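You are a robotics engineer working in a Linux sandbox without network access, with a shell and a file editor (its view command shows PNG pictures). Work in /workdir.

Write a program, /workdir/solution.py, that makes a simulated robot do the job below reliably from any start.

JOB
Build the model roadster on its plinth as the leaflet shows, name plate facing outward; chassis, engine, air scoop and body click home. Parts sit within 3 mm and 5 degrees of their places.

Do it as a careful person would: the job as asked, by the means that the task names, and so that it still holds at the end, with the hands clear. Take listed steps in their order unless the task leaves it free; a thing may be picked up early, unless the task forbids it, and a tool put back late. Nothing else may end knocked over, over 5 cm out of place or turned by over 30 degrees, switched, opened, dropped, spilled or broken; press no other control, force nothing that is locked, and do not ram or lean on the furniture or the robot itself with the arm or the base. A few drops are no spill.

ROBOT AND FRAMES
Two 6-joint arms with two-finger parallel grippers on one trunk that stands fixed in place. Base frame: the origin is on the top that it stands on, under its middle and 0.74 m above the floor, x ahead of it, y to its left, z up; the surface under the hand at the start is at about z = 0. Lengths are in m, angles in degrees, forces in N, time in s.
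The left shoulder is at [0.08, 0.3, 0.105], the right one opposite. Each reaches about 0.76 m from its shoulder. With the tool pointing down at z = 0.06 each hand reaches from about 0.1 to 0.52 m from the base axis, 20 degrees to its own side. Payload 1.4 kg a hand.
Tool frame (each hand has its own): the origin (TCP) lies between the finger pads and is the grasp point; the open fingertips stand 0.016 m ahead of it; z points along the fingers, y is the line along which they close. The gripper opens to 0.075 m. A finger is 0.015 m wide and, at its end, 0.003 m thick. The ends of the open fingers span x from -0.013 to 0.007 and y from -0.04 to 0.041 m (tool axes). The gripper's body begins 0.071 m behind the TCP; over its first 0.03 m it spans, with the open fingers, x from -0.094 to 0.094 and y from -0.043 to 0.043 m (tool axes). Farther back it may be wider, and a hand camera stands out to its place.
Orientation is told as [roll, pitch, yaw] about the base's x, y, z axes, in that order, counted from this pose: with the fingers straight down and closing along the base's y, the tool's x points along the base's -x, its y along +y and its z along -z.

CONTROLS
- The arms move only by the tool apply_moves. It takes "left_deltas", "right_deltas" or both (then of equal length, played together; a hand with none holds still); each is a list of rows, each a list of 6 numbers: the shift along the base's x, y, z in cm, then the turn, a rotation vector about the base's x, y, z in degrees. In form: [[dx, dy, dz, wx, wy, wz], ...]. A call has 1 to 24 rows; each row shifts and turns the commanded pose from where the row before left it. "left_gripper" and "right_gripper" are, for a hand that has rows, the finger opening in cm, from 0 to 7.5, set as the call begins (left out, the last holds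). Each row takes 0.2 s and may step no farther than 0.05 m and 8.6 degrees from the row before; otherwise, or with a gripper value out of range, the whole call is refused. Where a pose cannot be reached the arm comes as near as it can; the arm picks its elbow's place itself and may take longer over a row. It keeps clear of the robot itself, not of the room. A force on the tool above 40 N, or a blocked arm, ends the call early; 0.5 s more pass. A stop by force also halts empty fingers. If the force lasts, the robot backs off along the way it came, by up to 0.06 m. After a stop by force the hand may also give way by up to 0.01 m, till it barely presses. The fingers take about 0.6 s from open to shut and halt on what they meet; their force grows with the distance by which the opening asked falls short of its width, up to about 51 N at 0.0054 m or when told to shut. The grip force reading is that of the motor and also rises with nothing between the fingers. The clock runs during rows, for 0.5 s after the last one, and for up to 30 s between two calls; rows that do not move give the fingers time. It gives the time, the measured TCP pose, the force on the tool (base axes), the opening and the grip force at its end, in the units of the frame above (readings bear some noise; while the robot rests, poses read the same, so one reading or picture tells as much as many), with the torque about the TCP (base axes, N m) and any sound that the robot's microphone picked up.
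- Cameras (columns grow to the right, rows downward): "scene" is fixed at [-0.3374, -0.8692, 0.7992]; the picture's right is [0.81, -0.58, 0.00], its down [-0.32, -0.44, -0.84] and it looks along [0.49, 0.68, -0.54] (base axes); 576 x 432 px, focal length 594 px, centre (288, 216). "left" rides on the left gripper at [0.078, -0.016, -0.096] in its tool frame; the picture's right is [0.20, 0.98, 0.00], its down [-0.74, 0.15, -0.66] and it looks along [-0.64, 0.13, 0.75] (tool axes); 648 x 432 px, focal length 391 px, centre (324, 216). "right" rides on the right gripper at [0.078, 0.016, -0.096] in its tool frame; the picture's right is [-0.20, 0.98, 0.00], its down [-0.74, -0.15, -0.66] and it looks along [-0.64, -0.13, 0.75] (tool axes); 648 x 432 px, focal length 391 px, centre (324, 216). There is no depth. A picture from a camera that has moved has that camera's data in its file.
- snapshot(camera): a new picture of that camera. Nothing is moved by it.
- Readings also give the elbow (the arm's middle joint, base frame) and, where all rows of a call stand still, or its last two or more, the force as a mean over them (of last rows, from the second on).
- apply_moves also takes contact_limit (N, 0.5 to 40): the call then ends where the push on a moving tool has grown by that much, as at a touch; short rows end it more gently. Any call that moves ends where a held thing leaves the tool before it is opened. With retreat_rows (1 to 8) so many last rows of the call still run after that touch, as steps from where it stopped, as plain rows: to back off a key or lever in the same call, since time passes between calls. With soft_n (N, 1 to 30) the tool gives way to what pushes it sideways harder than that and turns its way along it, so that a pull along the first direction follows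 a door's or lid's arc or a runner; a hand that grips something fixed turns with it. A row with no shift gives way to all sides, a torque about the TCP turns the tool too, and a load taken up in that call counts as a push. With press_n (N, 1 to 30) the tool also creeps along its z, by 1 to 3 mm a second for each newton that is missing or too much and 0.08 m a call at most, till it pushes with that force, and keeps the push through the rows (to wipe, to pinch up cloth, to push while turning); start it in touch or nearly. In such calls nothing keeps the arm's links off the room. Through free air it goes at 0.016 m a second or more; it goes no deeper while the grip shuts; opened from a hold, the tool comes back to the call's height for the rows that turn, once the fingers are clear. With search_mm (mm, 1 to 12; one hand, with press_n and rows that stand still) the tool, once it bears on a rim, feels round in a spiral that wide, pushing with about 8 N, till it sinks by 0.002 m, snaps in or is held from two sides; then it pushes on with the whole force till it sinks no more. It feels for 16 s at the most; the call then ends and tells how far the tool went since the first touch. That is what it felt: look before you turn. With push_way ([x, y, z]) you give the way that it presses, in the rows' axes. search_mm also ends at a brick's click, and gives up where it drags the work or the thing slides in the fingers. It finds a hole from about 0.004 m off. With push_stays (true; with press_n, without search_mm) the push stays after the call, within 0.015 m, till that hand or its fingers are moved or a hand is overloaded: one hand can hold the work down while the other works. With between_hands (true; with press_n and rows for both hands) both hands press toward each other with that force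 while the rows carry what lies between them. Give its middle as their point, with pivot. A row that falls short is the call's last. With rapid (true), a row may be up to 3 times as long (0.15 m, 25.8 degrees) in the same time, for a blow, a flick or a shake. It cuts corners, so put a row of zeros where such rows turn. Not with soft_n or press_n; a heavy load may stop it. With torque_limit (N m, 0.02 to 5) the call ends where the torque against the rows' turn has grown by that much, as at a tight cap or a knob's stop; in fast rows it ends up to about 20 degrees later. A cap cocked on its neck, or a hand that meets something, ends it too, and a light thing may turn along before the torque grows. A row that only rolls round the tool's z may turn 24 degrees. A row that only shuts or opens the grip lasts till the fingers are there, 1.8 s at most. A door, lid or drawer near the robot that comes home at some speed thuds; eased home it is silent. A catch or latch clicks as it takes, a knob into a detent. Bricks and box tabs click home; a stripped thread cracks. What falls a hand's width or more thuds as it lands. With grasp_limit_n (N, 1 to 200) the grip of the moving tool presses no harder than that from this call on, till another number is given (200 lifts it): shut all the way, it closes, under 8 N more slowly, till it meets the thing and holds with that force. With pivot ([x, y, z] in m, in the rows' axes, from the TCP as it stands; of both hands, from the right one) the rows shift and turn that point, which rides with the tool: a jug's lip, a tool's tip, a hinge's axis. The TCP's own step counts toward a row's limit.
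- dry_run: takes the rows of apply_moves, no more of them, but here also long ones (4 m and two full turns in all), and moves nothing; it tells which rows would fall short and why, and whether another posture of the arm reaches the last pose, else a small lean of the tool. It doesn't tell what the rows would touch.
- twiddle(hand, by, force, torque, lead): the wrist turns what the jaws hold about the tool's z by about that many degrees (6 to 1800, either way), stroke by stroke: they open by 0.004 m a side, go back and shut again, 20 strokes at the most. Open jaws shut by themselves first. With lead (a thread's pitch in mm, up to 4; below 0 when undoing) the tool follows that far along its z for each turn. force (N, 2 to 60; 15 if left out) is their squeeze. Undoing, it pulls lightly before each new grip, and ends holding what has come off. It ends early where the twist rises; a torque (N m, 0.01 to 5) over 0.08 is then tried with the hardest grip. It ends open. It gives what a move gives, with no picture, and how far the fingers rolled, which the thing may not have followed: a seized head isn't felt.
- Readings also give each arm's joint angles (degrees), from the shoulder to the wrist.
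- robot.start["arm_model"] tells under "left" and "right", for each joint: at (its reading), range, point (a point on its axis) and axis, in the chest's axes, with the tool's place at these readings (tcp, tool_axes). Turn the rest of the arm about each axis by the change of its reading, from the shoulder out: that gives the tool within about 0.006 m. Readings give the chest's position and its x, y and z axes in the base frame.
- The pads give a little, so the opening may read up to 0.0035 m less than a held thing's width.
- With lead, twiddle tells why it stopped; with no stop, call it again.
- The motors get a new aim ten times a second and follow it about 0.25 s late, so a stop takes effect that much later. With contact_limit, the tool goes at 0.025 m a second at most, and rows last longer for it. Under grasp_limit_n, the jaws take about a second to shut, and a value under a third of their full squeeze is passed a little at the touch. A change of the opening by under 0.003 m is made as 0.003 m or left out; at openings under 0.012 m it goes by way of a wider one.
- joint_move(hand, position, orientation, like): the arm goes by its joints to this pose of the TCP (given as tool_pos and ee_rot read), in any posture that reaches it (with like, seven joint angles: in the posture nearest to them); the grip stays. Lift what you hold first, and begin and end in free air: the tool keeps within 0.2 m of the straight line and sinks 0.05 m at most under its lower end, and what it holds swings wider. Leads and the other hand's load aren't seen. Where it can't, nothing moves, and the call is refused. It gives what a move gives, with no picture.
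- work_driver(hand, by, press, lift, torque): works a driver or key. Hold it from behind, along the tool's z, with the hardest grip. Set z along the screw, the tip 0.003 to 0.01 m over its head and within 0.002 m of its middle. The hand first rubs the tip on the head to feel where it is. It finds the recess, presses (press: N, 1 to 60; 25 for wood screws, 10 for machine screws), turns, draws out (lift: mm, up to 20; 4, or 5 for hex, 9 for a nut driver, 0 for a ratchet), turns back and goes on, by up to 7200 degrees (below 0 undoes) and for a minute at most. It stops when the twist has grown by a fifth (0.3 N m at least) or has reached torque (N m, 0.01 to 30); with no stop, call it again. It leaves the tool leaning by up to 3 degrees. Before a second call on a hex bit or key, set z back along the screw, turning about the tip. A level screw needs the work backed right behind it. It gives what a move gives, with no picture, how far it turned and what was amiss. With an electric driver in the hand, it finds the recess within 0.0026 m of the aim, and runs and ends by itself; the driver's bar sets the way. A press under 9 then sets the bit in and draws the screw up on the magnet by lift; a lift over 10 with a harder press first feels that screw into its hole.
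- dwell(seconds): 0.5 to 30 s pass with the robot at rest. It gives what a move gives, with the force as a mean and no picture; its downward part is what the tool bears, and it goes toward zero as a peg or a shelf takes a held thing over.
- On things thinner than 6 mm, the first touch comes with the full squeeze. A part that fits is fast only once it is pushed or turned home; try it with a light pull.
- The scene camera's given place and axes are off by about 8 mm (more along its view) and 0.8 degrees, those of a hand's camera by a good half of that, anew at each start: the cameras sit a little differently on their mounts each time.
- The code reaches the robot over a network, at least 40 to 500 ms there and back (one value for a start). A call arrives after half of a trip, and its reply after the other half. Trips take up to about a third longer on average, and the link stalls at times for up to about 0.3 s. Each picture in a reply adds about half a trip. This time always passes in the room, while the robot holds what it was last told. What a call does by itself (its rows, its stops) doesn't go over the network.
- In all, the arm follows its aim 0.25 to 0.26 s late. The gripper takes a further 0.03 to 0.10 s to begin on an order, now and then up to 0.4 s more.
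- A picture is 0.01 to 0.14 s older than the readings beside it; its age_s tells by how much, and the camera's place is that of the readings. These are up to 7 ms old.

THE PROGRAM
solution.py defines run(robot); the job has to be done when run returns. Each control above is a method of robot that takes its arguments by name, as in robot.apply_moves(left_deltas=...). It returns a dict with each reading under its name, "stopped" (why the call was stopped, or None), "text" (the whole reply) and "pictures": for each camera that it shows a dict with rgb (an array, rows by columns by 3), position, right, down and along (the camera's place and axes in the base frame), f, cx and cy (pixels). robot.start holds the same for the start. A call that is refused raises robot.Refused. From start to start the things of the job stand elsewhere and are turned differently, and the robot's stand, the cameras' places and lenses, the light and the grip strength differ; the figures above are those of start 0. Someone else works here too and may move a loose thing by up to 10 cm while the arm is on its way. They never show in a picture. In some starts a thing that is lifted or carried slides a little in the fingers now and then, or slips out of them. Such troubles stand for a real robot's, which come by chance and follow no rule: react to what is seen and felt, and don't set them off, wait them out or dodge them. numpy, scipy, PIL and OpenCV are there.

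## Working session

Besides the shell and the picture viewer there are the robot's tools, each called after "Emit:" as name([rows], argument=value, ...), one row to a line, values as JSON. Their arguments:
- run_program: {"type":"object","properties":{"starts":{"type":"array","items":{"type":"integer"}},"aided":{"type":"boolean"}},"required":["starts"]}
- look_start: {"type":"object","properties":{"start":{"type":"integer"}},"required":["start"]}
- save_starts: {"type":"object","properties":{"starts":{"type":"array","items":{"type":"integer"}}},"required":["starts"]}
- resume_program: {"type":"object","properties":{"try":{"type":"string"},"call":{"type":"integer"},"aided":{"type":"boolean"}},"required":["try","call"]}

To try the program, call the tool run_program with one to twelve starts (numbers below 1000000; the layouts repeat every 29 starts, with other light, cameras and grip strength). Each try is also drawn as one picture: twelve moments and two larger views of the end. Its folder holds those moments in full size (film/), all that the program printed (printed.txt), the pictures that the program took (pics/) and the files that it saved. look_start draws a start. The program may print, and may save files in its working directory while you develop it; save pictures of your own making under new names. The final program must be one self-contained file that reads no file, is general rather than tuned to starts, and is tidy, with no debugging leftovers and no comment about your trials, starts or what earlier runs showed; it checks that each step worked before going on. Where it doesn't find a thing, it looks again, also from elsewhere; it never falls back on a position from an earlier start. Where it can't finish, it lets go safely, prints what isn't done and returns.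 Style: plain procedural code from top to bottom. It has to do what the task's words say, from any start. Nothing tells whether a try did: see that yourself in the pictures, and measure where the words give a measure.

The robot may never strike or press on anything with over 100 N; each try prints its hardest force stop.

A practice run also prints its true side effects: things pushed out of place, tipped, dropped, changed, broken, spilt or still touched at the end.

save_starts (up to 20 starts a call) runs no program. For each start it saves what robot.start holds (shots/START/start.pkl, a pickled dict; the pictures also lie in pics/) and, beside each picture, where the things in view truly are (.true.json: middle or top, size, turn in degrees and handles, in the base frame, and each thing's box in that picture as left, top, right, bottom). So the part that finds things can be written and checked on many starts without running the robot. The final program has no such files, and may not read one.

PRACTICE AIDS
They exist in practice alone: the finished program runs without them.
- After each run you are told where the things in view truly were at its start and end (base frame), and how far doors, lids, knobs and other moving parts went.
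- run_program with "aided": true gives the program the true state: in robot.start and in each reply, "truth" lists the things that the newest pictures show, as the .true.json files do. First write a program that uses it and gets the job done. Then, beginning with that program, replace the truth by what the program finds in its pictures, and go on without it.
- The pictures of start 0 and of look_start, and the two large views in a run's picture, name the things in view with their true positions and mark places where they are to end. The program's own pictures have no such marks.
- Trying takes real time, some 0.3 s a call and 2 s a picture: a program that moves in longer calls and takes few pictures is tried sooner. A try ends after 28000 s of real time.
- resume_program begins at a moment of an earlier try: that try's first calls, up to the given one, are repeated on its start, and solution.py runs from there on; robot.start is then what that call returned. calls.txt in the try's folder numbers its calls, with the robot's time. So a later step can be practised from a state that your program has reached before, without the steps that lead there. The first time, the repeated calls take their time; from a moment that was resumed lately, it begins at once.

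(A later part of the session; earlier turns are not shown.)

```bash
cd /workdir && ls && wc -l src/*.py && cat dev/tail.py && cat sm.py
```

```text
dev
lg.sh
mk.sh
pics
runs
shots
sm.py
solution.py
src
start0
  229 src/10_geom.py
  176 src/20_parts.py
  133 src/30_fit.py
  133 src/40_arm.py
  119 src/45_move.py
   95 src/50_see.py
  109 src/55_colour.py
  275 src/60_find.py
  244 src/70_plan.py
  157 src/80_look.py
  274 src/90_work.py
 1944 total


# ======== dev
import pickle,time,os
np.set_printoptions(precision=1,suppress=True,linewidth=200)
SC=np.r_[[MM]*3,[DEG]*3]
_L=open('log.txt','w');_n=[0];_W={}
def log(*a):
    r=_W.get('robot');print(f"[{_W.get('calls',0)} {time.process_time():.0f}s]",*a,file=_L,flush=True)
def draw(pic,things,others=(),size=420,pad=25):
    im=(255*(pic['rgb'][:,:,::-1]/255.)**.7).astype(np.uint8)
    P=[project(pic,carry(T,m['edge'][outline(pic,m,T,list(things)+list(others),1200)]))[0] for m,T in things]
    A=np.vstack([project(pic,carry(T,m['corners']))[0] for m,T in things]).clip(0,(647,431))
    x0,y0=np.maximum(A.min(0)-pad,0).astype(int);x1,y1=(A.max(0)+pad).astype(int);im=im[y0:y1,x0:x1]
    sc=size/max(im.shape[:2]);im=cv2.resize(im,None,fx=sc,fy=sc,interpolation=cv2.INTER_CUBIC)
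    for k,p in enumerate(P):
        for u,v in ((p-[x0,y0]+.5)*sc-.5): cv2.circle(im,(int(u*16),int(v*16)),6,[(0,255,0),(255,0,255),(0,255,255),(255,255,0)][k%4],-1,cv2.LINE_8,4)
    return cv2.rotate(im,cv2.ROTATE_180)
def save(tag,im):
    _n[0]+=1;os.makedirs('o',exist_ok=True);cv2.putText(im,f'{_n[0]} {tag}',(3,14),0,.45,(0,0,0),3);cv2.putText(im,f'{_n[0]} {tag}',(3,14),0,.45,(0,255,255));cv2.imwrite(f'o/{_n[0]:03d}.jpg',im,[1,92]);return f'#{_n[0]}'
def slim(p): return dict({k:p[k] for k in('pose','f','centre','opening','angles')},rgb=cv2.imencode('.png',p['rgb'])[1],hand=p['arm']['hand'],grey=p['arm']['grey'],mount=p['arm']['mount'])
def dump(**k):
    k['errors']={a['hand']:a['errors'] for a in _W['world']['arms']};k['things']=[{a:b for a,b in t.items() if a!='model'} for t in _W['world']['things']];pickle.dump(k,open(f'o/{_n[0]:03d}.pkl','wb'))
def odd(text): return [l for l in text.split('\n') if l and not l.startswith(('left_','right_','clock','chest')) and 'allow a turn' not in l]
def where(m,T): return (carry(T,m['middle'])/MM).round(),'yaw',round(heading(T)/DEG),'up',T[2,:3].round(2).tolist()
def note(tag,*a):
    if tag=='inspect':
        th,views,found,raw=a;T=found[0][2];ims=[draw(v,[(th['model'],T)],size=260,pad=12) for v in views]
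        s=save(th['kind'],np.hstack([np.pad(i,((0,262-i.shape[0]),(0,2),(0,0))) for i in ims]));dump(tag=tag,kind=th['kind'],pics=[slim(v) for v in raw],T=T,T0=th['pose'])
        log('inspect',th['kind'],s,*where(th['model'],T),[(round(float(w),2),int(gap_between(th['model'],B,T)[1]/DEG)) for w,_,B in found[:4]],round(found[0][1],1))
    elif tag=='refit':
        things,pic,T,found,others=a;D=T@inv(things[0]['pose']);s=save('refit '+things[0]['kind'],draw(pic,[(t['model'],D@t['pose']) for t in things],others,600 if things[0]['kind']=='plinth' else 420));dump(tag=tag,pics=[slim(pic)],T=T,kinds=[t['kind'] for t in things])
        log('  refit',things[0]['kind'],s,round(found,2),between(things[0]['pose'],T)/SC)
    elif tag=='load':
        th,pic,T,found,d=a;s=save('load',draw(pic,[(th['model'],T)],pad=45));dump(tag=tag,pics=[slim(pic)],T=T,kind=th['kind']);log('  load',s,round(found,2),d/SC)
    elif tag=='gripped': log('  gripped',round(a[0]['opening']/MM,1),'of',round(a[1]['width']/MM,1),between(np.eye(4),a[2])/SC)
    elif tag=='hover': log('  hover',a[0]/SC)
    elif tag=='down': log('  down',a[2],a[3],a[1]/SC,round(a[0]['opening']/MM,1))
    elif tag=='survey': _W['world']=a[0];log('survey',[(t['kind'][:5],*(middle_of(t)[:2]/MM).round().astype(int).tolist()) for t in a[0]['things'] if not t['built']])
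    elif tag=='plan':
        th,leg=a;tl=lambda T:int(np.arccos(np.clip(-(T@leg['grasp'])[2,2],-1,1))/DEG)
        log('PLAN',th['kind'],*(['none'] if leg is None else [leg['arm']['hand'],'final' if leg['final'] else ('lay-by',where(th['model'],leg['target'])),'width',round(leg['width']/MM),'tilt',tl(th['pose']),tl(leg['target']),'cost',round(float(leg['cost']),1)]))
    elif tag=='check':
        world,th,pics,goal,fs=a;s=save('check',draw(pics[-1],[(th['model'],th['pose'])],bodies(car_of(world))));dump(tag=tag,pics=[slim(p) for p in pics],T=th['pose'],kind=th['kind'],goal=goal)
        log('  check',s,np.round(fs,2).tolist(),between(goal,like(th['model'],th['pose'],goal))/SC)
    else: log(tag,*a)
class Proxy:
    def __init__(s,r): s.r=r;s.start=r.start;s.Refused=r.Refused
    def __getattr__(s,n):
        def f(*a,**k):
            r=getattr(s.r,n)(*a,**k);_W['calls']=_W.get('calls',0)+1
            _W['pics']=_W.get('pics',0)+(n=='snapshot')
            if _W['pics']>280: raise StopIteration
            if n!='snapshot' and (odd(r['text']) or r['stopped']): log('   !!',odd(r['text']),r['stopped'])
            if r.get('truth'): _W['truth']=r['truth']
            return r
        return f
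_run=run
def run(robot):
    try: _run(Proxy(robot))
    except StopIteration: log('CAPPED')
    except Exception:
        import traceback;log(traceback.format_exc());raise
    log('END',_W['pics']);cv2.imwrite('end.jpg',robot.snapshot(camera='scene')['pictures']['scene']['rgb'][:,:,::-1])
import sys,glob,re
for r in sys.argv[1:]:
  for d in sorted(glob.glob(f'/workdir/runs/{r}*')):
    out=[];cur=''
    for l in open(d+'/log.txt'):
        m=re.match(r'\[(\d+) (\d+)s\] (.*)',l)
        if not m: cur+=' ?'+l.strip()[:80];continue
        c,t,x=m.groups();x=x.strip()
        if x.startswith('survey'): cur+='S'
        elif x.startswith('inspect'): cur+='i'
        elif x.startswith('PLAN'): cur+='[none]' if 'none' in x else '['+('L' if ' left ' in x else 'R')+('~' if 'lay-by' in x else '')+re.search(r'width (\d+)',x)[1]+' '+'/'.join(re.search(r'tilt (\d+) (\d+)',x).groups())+']'
        elif x.startswith('gripped'): cur+='g'
        elif x.startswith('hover'): cur+='v'
        elif x.startswith('down') and int(x.split()[2]): cur+='w'
        elif x.startswith('check'): cur+='c'
        elif x.startswith('OFF'): cur+='<'+x+'>'
        elif x.startswith('!!'): cur+='*' if x.endswith("snap'] None") else '{'+c+' '+x[3:110]+'}'
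        elif x.startswith('DONE'): out.append(f'{x[5:9]}@{c}:{cur}');cur=''
        elif x.startswith('END'): out.append(f'{cur} END {c}c {x[4:]}p {t}s')
        elif x.startswith(('CAPPED','Trace')): cur+=x[:6]
    print(d.split('/')[-1],' '.join(out))
```

```bash
cd /workdir && cat src/10_geom.py src/20_parts.py src/40_arm.py src/45_move.py
```

```text
import cv2
import numpy as np
from scipy.linalg import block_diag
from scipy.sparse.csgraph import dijkstra
from scipy.spatial import ConvexHull
from scipy.spatial.distance import cdist
from scipy.spatial.transform import Rotation

MM = 0.001
DEG = np.pi / 180
UP = np.array([0.0, 0.0, 1.0])

# Paints against the table's grey, in logarithms: a run of (red/green, green/blue), its spread, a range of lightness.
PAINTS = {"table": ([(0, 0)], 0.015, (-0.9, 0.4)),
          "wood": ([(0.2, 0.28), (0.26, 0.44)], 0.025, (-0.6, 0.35)),
          "slate": ([(-0.01, -0.07), (-0.012, -0.095)], 0.015, (-1.4, -0.05)),
          "paper": ([(0.048, 0.032)], 0.015, (0, 0.6)),
          "red": ([(0.35, 0.02), (0.75, 0.13), (0.95, 0.27)], 0.05, (-1.8, -0.35)),
          "orange": ([(0.4, 0.15), (0.68, 0.45), (0.85, 0.95)], 0.06, (-1.2, 0.1)),
          "brown": ([(0.33, 0.2), (0.47, 0.42), (0.56, 0.7)], 0.045, (-1.7, -0.35)),
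          "gold": ([(0.3, 0.7), (0.42, 1.1), (0.45, 1.5)], 0.06, (-0.8, 0.5)),
          "teal": ([(-0.15, 0), (-0.6, -0.03), (-1.5, -0.08)], 0.06, (-1.4, 0)),
          "black": ([(0.02, 0), (0.15, 0.12)], 0.05, (-2.7, -1.15)),
          "cream": ([(0.06, 0.09), (0.08, 0.14), (0.16, 0.24)], 0.025, (-0.7, 0.8)),
          "chrome": ([(0.02, 0.015), (0.12, 0.13)], 0.03, (-0.9, 0.9)),
          "grille": ([(0.02, 0), (0.2, 0.3)], 0.07, (-2.2, -0.2)),
          "dark": ([(0, 0), (0.6, 0.3)], 0.3, (-2.8, -1.4)),
          "any": ([(0, 0)], 9, (-3, 1))}


# ---------------------------------------------------------------- poses

def unit(v):
    v = np.asarray(v, float)
    return v / np.maximum(np.linalg.norm(v, axis=-1, keepdims=True), 1e-12)


def turn(vector):
    """Rotation matrix of a rotation vector."""
    return cv2.Rodrigues(np.asarray(vector, float))[0]


def turn_of(R):
    """Rotation vector of a rotation matrix."""
    return cv2.Rodrigues(np.ascontiguousarray(R))[0].ravel()


def spin(axis, angles):
    """Rotation matrices about a coordinate axis."""
    i, j = (axis + 1) % 3, (axis + 2) % 3
    R = np.zeros(np.shape(angles) + (3, 3))
    R[..., axis, axis] = 1
    R[..., i, i] = R[..., j, j] = np.cos(angles)
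    R[..., j, i] = np.sin(angles)
    R[..., i, j] = -R[..., j, i]
    return R


def pose(R=np.eye(3), p=(0, 0, 0)):
    T = np.zeros(np.broadcast_shapes(np.shape(R)[:-2], np.shape(p)[:-1]) + (4, 4))
    T[..., :3, :3], T[..., :3, 3], T[..., 3, 3] = R, p, 1
    return T


def inv(T):
    return np.linalg.inv(T)


def carry(T, points):
    return np.asarray(points) @ T[:3, :3].T + T[:3, 3]


def carry_each(poses, points):
    """Points carried by each of many poses."""
    moved = np.asarray(points) @ poses[..., :3, :3].swapaxes(-1, -2)
    return moved + (poses[..., :3, 3] if np.ndim(points) == 1 else poses[..., None, :3, 3])


def shifted(T, by):
    return pose(T[..., :3, :3], T[..., :3, 3] + by)


def nudged(T, step):
    """T shifted by step[:3] and turned about its own origin by step[3:], both in the outer frame's axes."""
    return pose(turn(step[3:]) @ T[:3, :3], T[:3, 3] + step[:3])


def between(A, B):
    """The step that nudges A into B."""
    return np.r_[B[:3, 3] - A[:3, 3], turn_of(B[:3, :3] @ A[:3, :3].T)]


def apart(A, B):
    """Distance and angle between two poses."""
    step = between(A, B)
    return np.linalg.norm(step[:3]), np.linalg.norm(step[3:])


def heading(T):
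    return np.arctan2(T[1, 0], T[0, 0])


# ---------------------------------------------------------------- shapes (sizes in mm)

def block(x, y, z, chamfer=0.0):
    """Corners of a box, its top edges chamfered."""
    c = chamfer
    corners = [(a, b, h) for a in x for b in y for h in (z[0], z[1] - c)]
    if c:
        corners += [(a, b, z[1]) for a in (x[0] + c, x[1] - c) for b in (y[0] + c, y[1] - c)]
    return np.array(corners, float)


def rounded(corners, radius):
    """A convex shape grown by a radius all round."""
    ways = unit([(a, b, c) for a in (-1, 0, 1) for b in (-1, 0, 1) for c in (-1, 0, 1) if a or b or c])
    return (np.asarray(corners, float)[:, None] + radius * ways).reshape(-1, 3)


def cushion(x, y, z, radius):
    """A box with all its edges rounded."""
    return rounded(block(*[(a + radius, b - radius) for a, b in (x, y, z)]), radius)


def lathe(profile, axis, at=(0, 0, 0), sides=16):
    """A turned shape; the profile lists (place along the axis, radius)."""
    a = (np.arange(sides) + 0.5) * 2 * np.pi / sides
    grow = 2 / (1 + np.cos(np.pi / sides))
    rings = [np.c_[np.full(sides, h), grow * r * np.cos(a), grow * r * np.sin(a)] for h, r in profile]
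    return np.roll(np.vstack(rings), axis, axis=1) + at


def both(half):
    return (-half, half)


def around(middle, half):
    return (middle - half, middle + half)


def facets(points):
    """Planes of a convex hull, and its edges as (corner, corner, plane, plane)."""
    hull = ConvexHull(points)
    scaled = hull.equations * [1, 1, 1, 50]
    same = (np.abs(scaled[:, None] - scaled).max(2) < 1e-4).argmax(1)
    kept, index = np.unique(same, return_inverse=True)
    edges = [(*np.delete(hull.simplices[i], k), index[i], index[j])
             for i, others in enumerate(hull.neighbors) for k, j in enumerate(others) if index[i] < index[j]]
    return hull.equations[kept], np.array(edges), hull


def depth_in(model, points):
    """How far each point lies outside each piece (negative inside)."""
    return np.maximum.reduceat(points @ model["planes"][:, :3].T + model["planes"][:, 3], model["first"], axis=1)


def build(pieces, spacing=1.0):
    """Model of convex pieces, each (corners, paint, kind); kind is sharp, smooth, hole or mark.

    It holds the pieces' planes, points along their edges and painted spots on their faces.
    """
    rng = np.random.default_rng(0)
    planes, first, lines, spots = [], [], [], []
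    for k, (corners, paint, kind) in enumerate(pieces):
        corners = corners * MM
        eq, edges, hull = facets(corners)
        first.append(sum(map(len, planes)))
        planes.append(eq)
        for a, b, f, g in edges:
            way = corners[b] - corners[a]
            share = np.linalg.norm(way) / (spacing * MM)
            count = max(1, round(share))
            crease = kind != "smooth" and eq[f, :3] @ eq[g, :3] < 0.8
            for t in (np.arange(count) + 0.5) / count:
                lines.append([*(corners[a] + t * way), *unit(way), *eq[f, :3], *eq[g, :3], crease, share / count, k])
        corner = corners[hull.simplices]
        area = np.linalg.norm(np.cross(corner[:, 1] - corner[:, 0], corner[:, 2] - corner[:, 0]), axis=1) / 2
        count = int(area.sum() / (1.6 * spacing * MM) ** 2) + 1
        face = np.searchsorted(np.cumsum(area) / area.sum(), (np.arange(count) + 0.5) / count)
        where = np.einsum("ij,ijk->ik", rng.dirichlet([1, 1, 1], count), corner[face])
        spots.append(np.c_[where, hull.equations[face, :3] * (-1 if kind == "hole" else 1), np.full(count, k)])
    lines, spots = np.array(lines), np.vstack(spots)
    hole = np.array([kind == "hole" for _, _, kind in pieces])
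    model = {"planes": np.vstack(planes).astype(np.float32), "first": np.array(first), "hole": hole,
             "paints": np.array([list(PAINTS).index(paint) for _, paint, _ in pieces]),
             "solids": [corners * MM for corners, _, kind in pieces if kind != "hole"]}

    def exposed(points, piece, slack):
        depth = depth_in(model, points)
        depth[np.arange(len(points)), piece] = 1
        solid, void = depth[:, ~hole].min(1), depth[:, hole].min(1, initial=1)
        return np.where(hole[piece], solid < 0.3 * MM, solid > slack) & (void > slack)

    piece = lines[:, 14].astype(int)
    seamless = np.array([kind == "smooth" for _, _, kind in pieces])[piece]
    lines = lines[exposed(lines[:, :3], piece, np.where(seamless, 0.05 * MM, -0.05 * MM))]
    spots = rng.permutation(spots[exposed(spots[:, :3], spots[:, 6].astype(int), 0.02 * MM)])
    corners = np.vstack(model["solids"])
    middle = (corners.min(0) + corners.max(0)) / 2
    model.update(edge=lines[:, :3], way=lines[:, 3:6], left=lines[:, 6:9], right=lines[:, 9:12],
                 crease=lines[:, 12] > 0, length=lines[:, 13] * spacing * MM, piece=lines[:, 14].astype(int),
                 spot=spots[:, :3], normal=spots[:, 3:6], paint=model["paints"][spots[:, 6].astype(int)],
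                 corners=corners[ConvexHull(corners).vertices], middle=middle, half=np.ptp(corners, axis=0) / 2,
                 radius=np.linalg.norm(corners - middle, axis=1).max())
    return model


def hidden_by(model, T, points, eye):
    """Which points the model at pose T hides from the eye."""
    back = inv(T)
    points, eye = carry(back, points), carry(back, eye)
    way = unit(eye - points)
    near = np.linalg.norm(np.cross(model["middle"] - points, way), axis=1) < model["radius"]
    hidden = np.zeros(len(points), bool)
    if not near.any():
        return hidden
    planes, first, hole = model["planes"], model["first"], model["hole"]
    grown = np.repeat(np.where(hole, 0.15 * MM, -0.12 * MM), np.diff(np.r_[first, len(planes)]))
    height = points[near].astype(np.float32) @ planes[:, :3].T + (planes[:, 3] - grown).astype(np.float32)
    slope = way[near].astype(np.float32) @ planes[:, :3].T
    slope[np.abs(slope) < 1e-7] = 1e-7
    t = -height / slope
    enter = np.maximum(np.maximum.reduceat(np.where(slope < 0, t, -1), first, axis=1), 0)
    leave = np.minimum.reduceat(np.where(slope > 0, t, 9), first, axis=1)
    blocked = (leave > enter)[:, ~hole]
    for k in np.flatnonzero(hole):
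        blocked &= ~((enter[:, [k]] <= enter[:, ~hole]) & (leave[:, [k]] >= leave[:, ~hole]))
    hidden[near] = blocked.any(1)
    return hidden


# ---------------------------------------------------------------- the kit (x forward, z up, origin under the socket)

LEAN = 27 * DEG


def plinth_shape():
    pieces = [(block(both(114.3), (-74.3, 59.3), (0, 14)), "slate", "sharp"),
              (block(both(30), both(18.7), (14, 38), 2), "slate", "sharp"),
              (block(both(31.9), around(-66, 5.85), (14, 22)), "slate", "sharp"),
              (block(both(27.3), around(-66, 2.2), (14, 22)), "any", "hole")]
    return pieces + [(block(around(x, 1.65), around(y, 8.2), (14, 16.3)), "slate", "sharp")
                     for x in (-70.9, -45.3, 54.3, 77.9) for y in both(38.5)]


def axle_shape(radius, width):
    pieces = [(lathe([(-32, 3), (32, 3)], 1, sides=12), "chrome", "smooth")]
    for s in (-1, 1):
        tyre = [(32, radius - 1.5), (33.5, radius), (30.5 + width, radius), (32 + width, radius - 1.5)]
        hub = [(31.9, 0.625 * radius), (32.1 + width, 0.625 * radius)]
        pieces += [(lathe([(s * y, r) for y, r in tyre], 1, sides=24), "black", "smooth"),
                   (lathe([(s * y, r) for y, r in hub], 1, sides=20), "any", "sharp")]
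    return pieces


def chassis_shape():
    boxes = [block(both(87.8), both(24.9), (9.6, 13.9)), block((-49.7, -6.3), both(23.75), (13.9, 19), 1.5),
             block(around(46, 9), both(5), (13.9, 21), 1.2), block(around(77.1, 2.05), both(8.9), (13.9, 21.8), 1.2)]
    for s in (-1, 1):
        boxes += [block(x, around(22 * s, 2.9), (0, 9.6)) for x in ((-87.8, -66.6), (-57.4, 57.4), (66.6, 87.8))]
        boxes += [block(around(-30, 5), around(11.5 * s, 3.5), (19, 25), 1.2)]
    return [(box, "red", "sharp") for box in boxes]


def engine_shape():
    pieces = [(block(both(15.85), both(12), (0, 16.8)), "orange", "sharp"),
              (block(both(6), both(3), (16.8, 22), 0.9), "orange", "sharp"),
              (lathe([(15.85, 5.1), (19.1, 5.1)], 0, (0, 0, 8.65), 12), "chrome", "sharp")]
    for s in (-1, 1):
        cover = block(both(13.7), both(2.7), both(1.75)) @ spin(0, -34 * s * DEG).T + (0, 13.6 * s, 14.25)
        pieces += [(cover, "chrome", "sharp"), (lathe([(-15.5, 1.4), (8.5, 1.4)], 0, (0, 16.7 * s, 3.3), 8), "any", "smooth")]
    return pieces


def radiator_shape():
    lamps = [lathe([(-0.7, 2.2), (4, 4.6), (5.6, 4.6)], 0, (0, y, 13.9), 12) for y in both(19.4)]
    return [(cushion(both(5.35), both(15), (0, 30), 2.7), "teal", "smooth"),
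            (block((4.85, 6), both(11.25), (2.7, 27.3)), "grille", "sharp")] + [(lamp, "any", "smooth") for lamp in lamps]


def scoop_shape():
    dots = [lathe([(10.4, 2.45), (11.25, 2.45)], 0, (0, y, 10.5), 12) for y in both(3.1)]
    return [(cushion(both(10.9), both(6.9), (0, 15), 1.8), "chrome", "smooth"),
            (block(both(10.39), both(6.39), (0.51, 14.49)), "chrome", "sharp")] + [(dot, "red", "sharp") for dot in dots]


def seat_shape():
    return [(cushion((-10.3, 10.2), both(10), (0, 9.9), 2.4), "brown", "smooth"),
            (cushion((-16.7, -9.7), both(9.8), (0, 32), 2.4), "brown", "smooth")]


def body_shape():
    sections = ((-61.2, 23.2, 13.3), (-58.2, 26, 19.4), (-51.4, 28.8, 26), (24.3, 28.8, 26), (36.5, 27.2, 26), (50.3, 21, 26))
    shoulder = [(5 * np.cos(a) - 5, 5 * np.sin(a) - 5) for a in np.radians([0, 30, 60, 90])]
    shell = [(x, s * (y + dy), h) for x, y, z in sections for s in (-1, 1)
             for dy, h in [(0, 0)] + [(dy, z + dz) for dy, dz in shoulder]]
    return [(np.array(shell, float), "teal", "smooth"), (block(both(22.1), both(24.1), (0, 26)), "any", "hole"),
            (block(around(29.6, 2.2), both(15.3), (17, 26)), "any", "hole"),
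            (lathe([(26, 2.9), (33.2, 2.9), (34.2, 1.9)], 2, (-39.3, 0, 0), 12), "any", "sharp")]


def spare_shape():
    return [(lathe([(0, 13.5), (1.2, 15), (6.8, 15), (8, 13.5)], 2, sides=24), "black", "smooth"),
            (lathe([(-0.1, 9.4), (8.1, 9.4)], 2, sides=20), "cream", "sharp"),
            (lathe([(-0.15, 3.1), (8.15, 3.1)], 2, sides=12), "any", "hole")]


def windscreen_shape():
    return [(block(both(1.9), both(24), (10, 28)), "chrome", "sharp"), (block(both(1.9), both(22.4), (11.6, 26.4)), "any", "hole"),
            (block(both(1.9), both(15), (0, 10)), "any", "sharp")]


def plate_shape():
    return [(block(both(27), both(2), (0.6, 26)), "gold", "sharp")]


def chassis_board_shape():
    rails = [block(around(x, half), around(5 + s * gap, 1.5), (6, 8.5))
             for x, half, gap in ((-64, 41, 12), (60, 47, 13)) for s in (-1, 1)]
    return [(box, "wood", "sharp") for box in [block(both(120), both(110), (0, 6))] + rails]


def coach_board_shape():
    rails = [block(around(x, half), around(78.3 + s * 4.6, 1.9), (6, 13)) for x, half in ((-55.3, 17), (50, 20)) for s in (-1, 1)]
    stand = lathe([(6, 4), (10.3, 4)], 2, (65, 5, 0), 8)
    return [(box, "wood", "sharp") for box in [block(both(110), both(110), (0, 6))] + rails] + [(stand, "wood", "smooth")]


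def leaflet_shape():
    sheet = block((0, 1), both(210), (0, 297)) @ spin(1, LEAN).T
    return [(np.vstack([sheet, block((192, 193), both(210), (0, 1))]), "paper", "sharp")]


# Sections of a finger from its tip back: z, x of the near and the far edge, and the thickness at each.
FINGER = ((16, 5.3, -3.8, 2.8, 2.9), (14, 6.3, -6, 3.4, 2.1), (6, 7, -14.6, 4.5, 2.7), (-6, 6.8, -25, 6.7, 4.7),
< truncated lines 336-347 >
...can rest on, the upright one first."""
    planes = facets(model["corners"])[0]
    reach = model["corners"] - model["weight"]
    ways = [np.eye(3)]
    for normal in planes[:, :3]:
        R = Rotation.align_vectors([-UP], [normal])[0].as_matrix()
        tipped = spin(2, np.arange(12) * 30 * DEG) @ (np.sin(11 * DEG), 0, -np.cos(11 * DEG)) @ R
        steady = (reach @ tipped.T).max(0).min() > (reach @ normal).max()
        if steady and all((model["alike"][:, :3, :3] @ normal @ -way[2]).max() < 0.95 for way in ways):
            ways.append(R)
    return np.array(ways)


def kit_item(shape, spacing=1.0, half_turns=(), round_axis=None):
    """Model of a thing. It looks the same after half a turn about the given axes, and after any about its round axis."""
    model = build(shape, spacing)
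    turns = np.array([np.eye(3)] + [spin(axis, np.pi) for axis in half_turns])
    if round_axis is not None:
        turns = (turns[:, None] @ spin(round_axis, np.arange(24) * 15 * DEG)).reshape(-1, 3, 3)
    model["alike"] = pose(turns, model["middle"] - turns @ model["middle"])
    model["round"], model["weight"] = round_axis, model["spot"].mean(0)
    model["feet"] = np.vstack([model["corners"][:: 1 + len(model["corners"]) // 100], model["spot"][:120]])
    model["rests"] = resting_ways(model)
    return model


KIT = {"plinth": kit_item(plinth_shape(), 2), "leaflet": kit_item(leaflet_shape(), 5),
       "chassis board": kit_item(chassis_board_shape(), 3), "coach board": kit_item(coach_board_shape(), 3),
       "chassis": kit_item(chassis_shape(), 1.3), "body": kit_item(body_shape(), 1.2),
       "rear axle": kit_item(axle_shape(19, 14), 1, [2], 1), "front axle": kit_item(axle_shape(16, 8), 1, [2], 1),
       "engine": kit_item(engine_shape(), 0.8), "radiator": kit_item(radiator_shape(), 0.8),
       "name plate": kit_item(plate_shape()), "spare wheel": kit_item(spare_shape(), 0.8, [0], 2),
       "seat": kit_item(seat_shape(), 0.8), "windscreen": kit_item(windscreen_shape(), 1, [2]),
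       "air scoop": kit_item(scoop_shape(), 0.6)}
FLOORS = ("chassis board", "coach board", "plinth")
RACKS = {"windscreen": pose(spin(2, -90 * DEG), np.array([-55.5, 78.3, 6]) * MM),
         "name plate": pose(p=np.array([49.7, 78.3, 6]) * MM), "spare wheel": pose(p=np.array([65, 5, 10.5]) * MM)}

# Where the fingers take each part: the point between them, the axis along which they close, the width there,
# how far their tips reach beyond that point, and a cost.
GRIPS = {"rear axle": [((0, 0, 0), 0, 6, 6, 0)], "front axle": [((0, 0, 0), 0, 6, 6, 0)],
         "chassis": [((0, 0, 8), 1, 49.8, 5, 0), ((0, 0, 10), 1, 49.8, 3.5, 1), ((22, 0, 8), 1, 49.8, 5, 1.5), ((-22, 0, 9), 1, 49.8, 5, 1.5)],
         "engine": [((0, 0, 11), 1, 35.6, 7, 0), ((1.6, 0, 10), 0, 35, 5, 0.5)],
         "radiator": [((0.3, 0, 21), 0, 11.4, 6, 0), ((0, 0, 24.5), 1, 30, 3.5, 0.7), ((0, 0, 15), 2, 30, 3, 2)],
         "air scoop": [((0, 0, 8.5), 1, 13.8, 4.5, 0), ((0.2, 0, 8.5), 0, 22.2, 4, 0.5), ((0, 0, 7.5), 2, 15, 4, 1)],
         "seat": [((-13.2, 0, 22), 0, 7, 6, 0), ((-13.2, 0, 24), 1, 19.6, 5, 1), ((-13.2, 0, 27), 1, 19.6, 2, 1.5),
                  ((0, 0, 6), 1, 20, 3.5, 0.7), ((3, 0, 5), 2, 9.9, 4, 1)],
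         "body": [((-4, 0, 14), 1, 57.6, 6, 0), ((8, 0, 15), 1, 57.6, 5, 0.7)],
         "spare wheel": [((0, 0, 5.5), 1, 30, 3, 0), ((0, 0, 6), 1, 30, 1.5, 1.5)],
         "windscreen": [((0, 0, 21), 0, 3.8, 6, 0), ((0, 0, 21), 1, 48, 4, 1.5), ((0, 0, 26), 1, 48, 0, 3)],
         "name plate": [((0, 0, 18), 1, 4, 6, 0), ((0, 0, 18), 0, 54, 4, 1.5), ((0, 0, 23), 0, 54, 0, 3)]}

# The leaflet's steps: the part, what it goes on, its place on the plinth, the depth of its socket, and whether it clicks.
STEPS = (("rear axle", "plinth", (-58, 0, 33), 3, False), ("front axle", "plinth", (66, 0, 30), 3, False),
         ("chassis", "plinth", (4, 0, 28.4), 10, True), ("engine", "chassis", (50, 0, 42.3), 7, True),
         ("radiator", "chassis", (81.1, 0, 42.3), 7.5, False), ("air scoop", "engine", (50, 0, 59.1), 5, True),
         ("seat", "chassis", (-26, 11.5, 47.4), 6, False), ("seat", "chassis", (-26, -11.5, 47.4), 6, False),
         ("body", "chassis", (-24, 0, 42.3), 5, True), ("spare wheel", "body", (-63.3, 0, 68.3), 7, False),
         ("windscreen", "body", (5.6, 0, 59.3), 8.5, False), ("name plate", "plinth", (0, -66, 13.4), 8.5, False))


# ---------------------------------------------------------------- the arms' geometry

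SIDES = {"left": 1, "right": -1}
DOWNWARD = np.diag([-1.0, 1.0, -1.0])
LINKS = ((2, (0.02, 0, 0)), (1, (0, 0, 0.264)), (1, (0.245, 0, 0.06)), (1, (0, 0, -0.074)), (0, (0, 0, 0)),
         (2, (-0.044, 0, -0.1663)))
MASSES = np.array([0, 1.4, 1.0, 0.45, 0.4, 0.8])
LOWEST = np.radians([-148, -88, -66, -178, -88, -118])
HIGHEST = np.radians([148, 118, 85, -2, 88, 118])
STIFFNESS = np.array([80, 80, 80, 10, 10, 10.0])


def shoulder(side):
    return np.array([0.06, 0.3 * side, 0.105])


def links(side, angles):
    """Poses of the six links and of the tool."""
    T = np.zeros(angles.shape[:-1] + (7, 4, 4))
    T[..., 3, 3] = 1
    R, p = np.eye(3), shoulder(side)
    for k, (axis, length) in enumerate(LINKS):
        R = R @ spin(axis, angles[..., k])
        T[..., k, :3, :3], T[..., k, :3, 3] = R, p
        p = p + R @ length
    T[..., 6, :3, :3], T[..., 6, :3, 3] = R @ DOWNWARD, p
    return T


def joint_axes(frames):
    return np.stack([frames[..., k, :3, axis] for k, (axis, _) in enumerate(LINKS)], -2)


def gravity_torques(frames):
    origins = frames[..., :3, 3]
    middles = (origins[..., :-1, :] + origins[..., 1:, :]) / 2
    mass = np.cumsum(MASSES[::-1])[::-1]
    moment = np.flip(np.cumsum(np.flip(middles * MASSES[:, None], -2), -2), -2) - origins[..., :-1, :] * mass[:, None]
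    return (np.cross(moment, -9.81 * UP) * joint_axes(frames)).sum(-1)


def solve(side, T):
    """Joint angles for tool poses; nan where the arm is too short."""
    R = T[..., :3, :3]
    wrist = T[..., :3, 3] - R @ DOWNWARD @ LINKS[5][1] - shoulder(side)
    swing = np.arctan2(wrist[..., 1], wrist[..., 0])
    M = spin(2, -swing) @ R @ DOWNWARD
    pitch = np.arctan2(M[..., 0, 2], M[..., 2, 2])
    out = np.hypot(wrist[..., 0], wrist[..., 1]) - 0.02 + 0.074 * np.sin(pitch)
    high = wrist[..., 2] + 0.074 * np.cos(pitch)
    upper, fore = 0.264, np.hypot(0.245, 0.06)
    cosine = (out ** 2 + high ** 2 - upper ** 2 - fore ** 2) / (2 * upper * fore)
    bend = np.arccos(np.where(np.abs(cosine) < 1, cosine, np.nan))
    lean = np.arctan2(out, high) - np.arctan2(fore * np.sin(bend), upper + fore * np.cos(bend))
    elbow = bend - np.arctan2(0.245, 0.06)
    return np.stack([swing, lean, elbow, pitch - lean - elbow, np.arcsin(np.clip(-M[..., 1, 2], -1, 1)),
                     np.arctan2(M[..., 1, 0], M[..., 1, 1])], -1)


def leeway(angles):
    """Degrees left to the nearest joint limit."""
    return np.nan_to_num(np.minimum(angles - LOWEST, HIGHEST - angles).min(-1) / DEG, nan=-99)


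def offsets(arm, angles):
    """By how much the joints truly stand off their readings."""
    return arm["errors"][6:12] + arm["errors"][12:18] * gravity_torques(links(arm["side"], angles))


def mountings(arm):
    """The corrections at the foot of the arm and at its tool."""
    foot = pose(p=shoulder(arm["side"]))
    return nudged(foot, arm["errors"][:6]) @ inv(foot), nudged(np.eye(4), arm["errors"][18:])


def true_links(arm, angles):
    foot, tip = mountings(arm)
    frames = foot @ links(arm["side"], angles + offsets(arm, angles))
    frames[..., 6, :, :] = frames[..., 6, :, :] @ tip
    return frames


def tool_at(arm, angles):
    """Where the tool truly is at these joint readings."""
    return true_links(arm, angles)[..., 6, :, :]


def angles_for(arm, T):
    """The joint readings that truly bring the tool to these poses."""
    foot, tip = mountings(arm)
    angles = solve(arm["side"], inv(foot) @ T @ inv(tip))
    return angles - offsets(arm, angles - arm["errors"][6:12])


def arm_balls(arm, angles):
    """Middles and radii of balls that fill the arm from the gripper's body back."""
    balls = [(6, (x, y, -0.08), 0.012) for x in (-0.084, -0.04, 0.0) for y in both(0.034)]
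    balls += [(6, (0.081, -0.016 * arm["side"], -0.102), 0.02), (6, (0.04, -0.01 * arm["side"], -0.112), 0.018),
              (6, (-0.044, 0, -0.105), 0.034), (6, (-0.044, 0, -0.14), 0.034), (4, (0, 0, 0), 0.04),
              (3, (0.05, 0, -0.074), 0.04), (3, (0.04, 0, -0.02), 0.035), (3, (0, 0, 0), 0.045)]
    balls += [(2, (x, 0, 0.06), 0.04) for x in (0.06, 0.12, 0.18)] + [(1, (0, 0, z), 0.045) for z in (0.264, 0.2, 0.13, 0.065, 0)]
    link, place, radius = map(np.array, zip(*balls))
    frames = true_links(arm, angles)[..., link, :, :]
    return np.einsum("...kij,kj->...ki", frames[..., :3, :3], place) + frames[..., :3, 3], radius


def finger_skin():
    """Points all over one finger, closest together at its tip."""
    z, near, far, a, b = np.array(FINGER[::-1], float).T
    points = []
    for level in (16, 13, 10, 6.5, 3, -1, -5, -10, -15, -21, -28, -36, -44, -52, -61, -70):
        x0, x1, t0, t1 = (np.interp(level, z, v) for v in (near, far, a, b))
        for t in np.linspace(0, 1, int((x0 - x1) / (4 + (16 - level) / 8)) + 2):
            points += [(x0 + t * (x1 - x0), y, level) for y in (0.035 * (16 - level), t0 + t * (t1 - t0))]
    return np.array(points) * MM


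SKIN = finger_skin()


def finger_points(opening):
    """Points all over the two fingers, in the tool frame."""
    points = SKIN + (0, opening / 2, 0)
    return np.vstack([points, points * (1, -1, 1)])


def jacobian(arm, angles, point):
    """How each joint moves and turns what the tool holds at this point."""
    frames = true_links(arm, angles)
    axes = joint_axes(frames)
    return np.c_[np.cross(axes, point - frames[:6, :3, 3]), axes].T


# ---------------------------------------------------------------- moving

PLAY = np.radians([0.13, 0, 0, 0, 0.1, 0.1])
LAG = np.radians([0.15, 0.32, 0.2, 0.21, 0.18, 0.19]) + PLAY
USUAL_ERRORS = np.r_[0, 0, 0, np.radians([0, -0.9, 0]), np.zeros(6), np.radians([0, 0.03, 0.03, 0.27, 0.27, 0]), -0.9 * MM, 0, -1.5 * MM, 0, 0, 0]


def read_pose(reply, hand):
    R = Rotation.from_euler("xyz", reply[hand + "_ee_rot"], degrees=True).as_matrix()
    return pose(R @ DOWNWARD, reply[hand + "_tool_pos"])


def camera_pose(shot):
    return pose(Rotation.from_matrix(np.c_[shot["right"], shot["down"], shot["along"]]).as_matrix(), shot["position"])


def new_arm(robot, hand):
    tool = read_pose(robot.start, hand)
    angles = solve(SIDES[hand], tool)
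    mount = inv(tool) @ camera_pose(robot.start["pictures"][hand])
    return {"robot": robot, "hand": hand, "side": SIDES[hand], "angles": angles, "aim": angles, "bias": np.zeros(6),
            "errors": USUAL_ERRORS, "read_mount": mount, "mount": mount, "opening": robot.start[hand + "_opening"],
            "load": None, "barred": [], "clicked": False}


def mirrored(arm, degrees):
    """Joint angles given for the left arm, for either arm."""
    return np.radians(degrees) * np.array([arm["side"], 1, 1, 1, arm["side"], arm["side"]])


def tool_now(arm):
    return tool_at(arm, arm["angles"])


def follow_motors(arm, tool):
    """Take in a reading of the tool's pose; a joint with play moves only once its motor has crossed that."""
    motors = solve(arm["side"], tool)
    arm["angles"] = arm["angles"].clip(motors - PLAY, motors + PLAY)


def rows_along(arm, path):
    """Rows that take the commanded pose through these joint angles."""
    stops, pace = [arm["aim"]], 0.7 if arm["load"] else 1
    for goal in path:
        fine = links(arm["side"], np.linspace(stops[-1], goal, 9))[:, 6]
        count = 8 * max(max(d / 0.04, a / (7.5 * DEG)) for d, a in map(apart, fine, fine[1:])) / pace
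        stops += list(np.linspace(stops[-1], goal, int(count) + 2)[1:])
    poses = links(arm["side"], np.array(stops))[:, 6]
    return [(between(A, B) / np.repeat([0.01, DEG], 3)).tolist() for A, B in zip(poses, poses[1:])]


def drive(arm, path, opening=None, **options):
    """Command the arm through joint angles. Tells whether it ran to their end."""
    hand, rows = arm["hand"], rows_along(arm, path)
    if opening is not None:
        options[hand + "_gripper"] = float(np.clip(opening * 100, 0, 7.5))
    for first in range(0, len(rows), 24):
        reply = arm["robot"].apply_moves(**{hand + "_deltas": rows[first:first + 24]}, **options)
        follow_motors(arm, read_pose(reply, hand))
        arm["opening"] = reply[hand + "_opening"]
        arm["clicked"] |= "snap" in reply["text"]
        if reply["stopped"] or "short" in reply["text"]:
            arm["aim"] = arm["angles"]
            arm["bias"] = np.zeros(6)
            return False
    arm["aim"] = path[-1]
    return True


def set_fingers(arm, opening):
    return drive(arm, [arm["aim"]] * 5, opening)


def lag_between(begin, end):
    """By how much the joints trail their command after a move."""
    return LAG * np.tanh((end - begin) / (0.12 * DEG))


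def learn_bias(arm, begin):
    """Learn from a move through free air by how much the joints stand off their command, their lag aside."""
    miss = arm["aim"] - arm["angles"] - lag_between(begin, arm["angles"]) - arm["bias"]
    arm["bias"] = arm["bias"] + 0.25 * miss.clip(-0.6 * DEG, 0.6 * DEG)


def glide(arm, goal, step=0.004):
    """Move the tool straight to a pose, allowing for the lag of the joints."""
    begin = tool_now(arm)
    move = between(begin, goal)
    count = int(max(np.linalg.norm(move[:3]), 0.15 * np.linalg.norm(move[3:])) / step) + 1
    path = angles_for(arm, np.array([nudged(begin, move * k / count) for k in range(1, count + 1)]))
    return leeway(path).min() > 0 and drive(arm, list(path + lag_between(arm["angles"], path[-1]) + arm["bias"]))


def settle(arm, goal, within=MM, tries=3):
    """Bring the tool to a pose in free air, as nearly as friction lets it. Tells whether it came near."""
    for k in range(tries + 1):
        miss, begin = between(tool_now(arm), goal), arm["angles"]
        if k == tries or np.linalg.norm(miss[:3] * (1, 1, 0.6)) < within and np.linalg.norm(miss[3:]) < DEG:
            return np.linalg.norm(miss[:3]) < 0.005
        if not glide(arm, goal):
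            return False
        learn_bias(arm, begin)


def push(arm, stances, force, point):
    """Wind the joints up from each of these tool poses in turn, so that the tool presses down at a point with this force."""
    angles = angles_for(arm, np.array(stances))
    aims = angles + arm["bias"] - force * jacobian(arm, angles[0], point)[2] / STIFFNESS
    if not np.isfinite(aims).all():
        return False
    aims = aims.clip(LOWEST + DEG, HIGHEST - DEG)
    return drive(arm, [(arm["aim"] + aims[0]) / 2, *aims, aims[-1]])


def holding(arm):
    """Whether the fingers stand as far apart as the part that they took."""
    return abs(arm["opening"] - arm["width"] + 0.0015) < 0.0035 and arm["opening"] > 0.001
```

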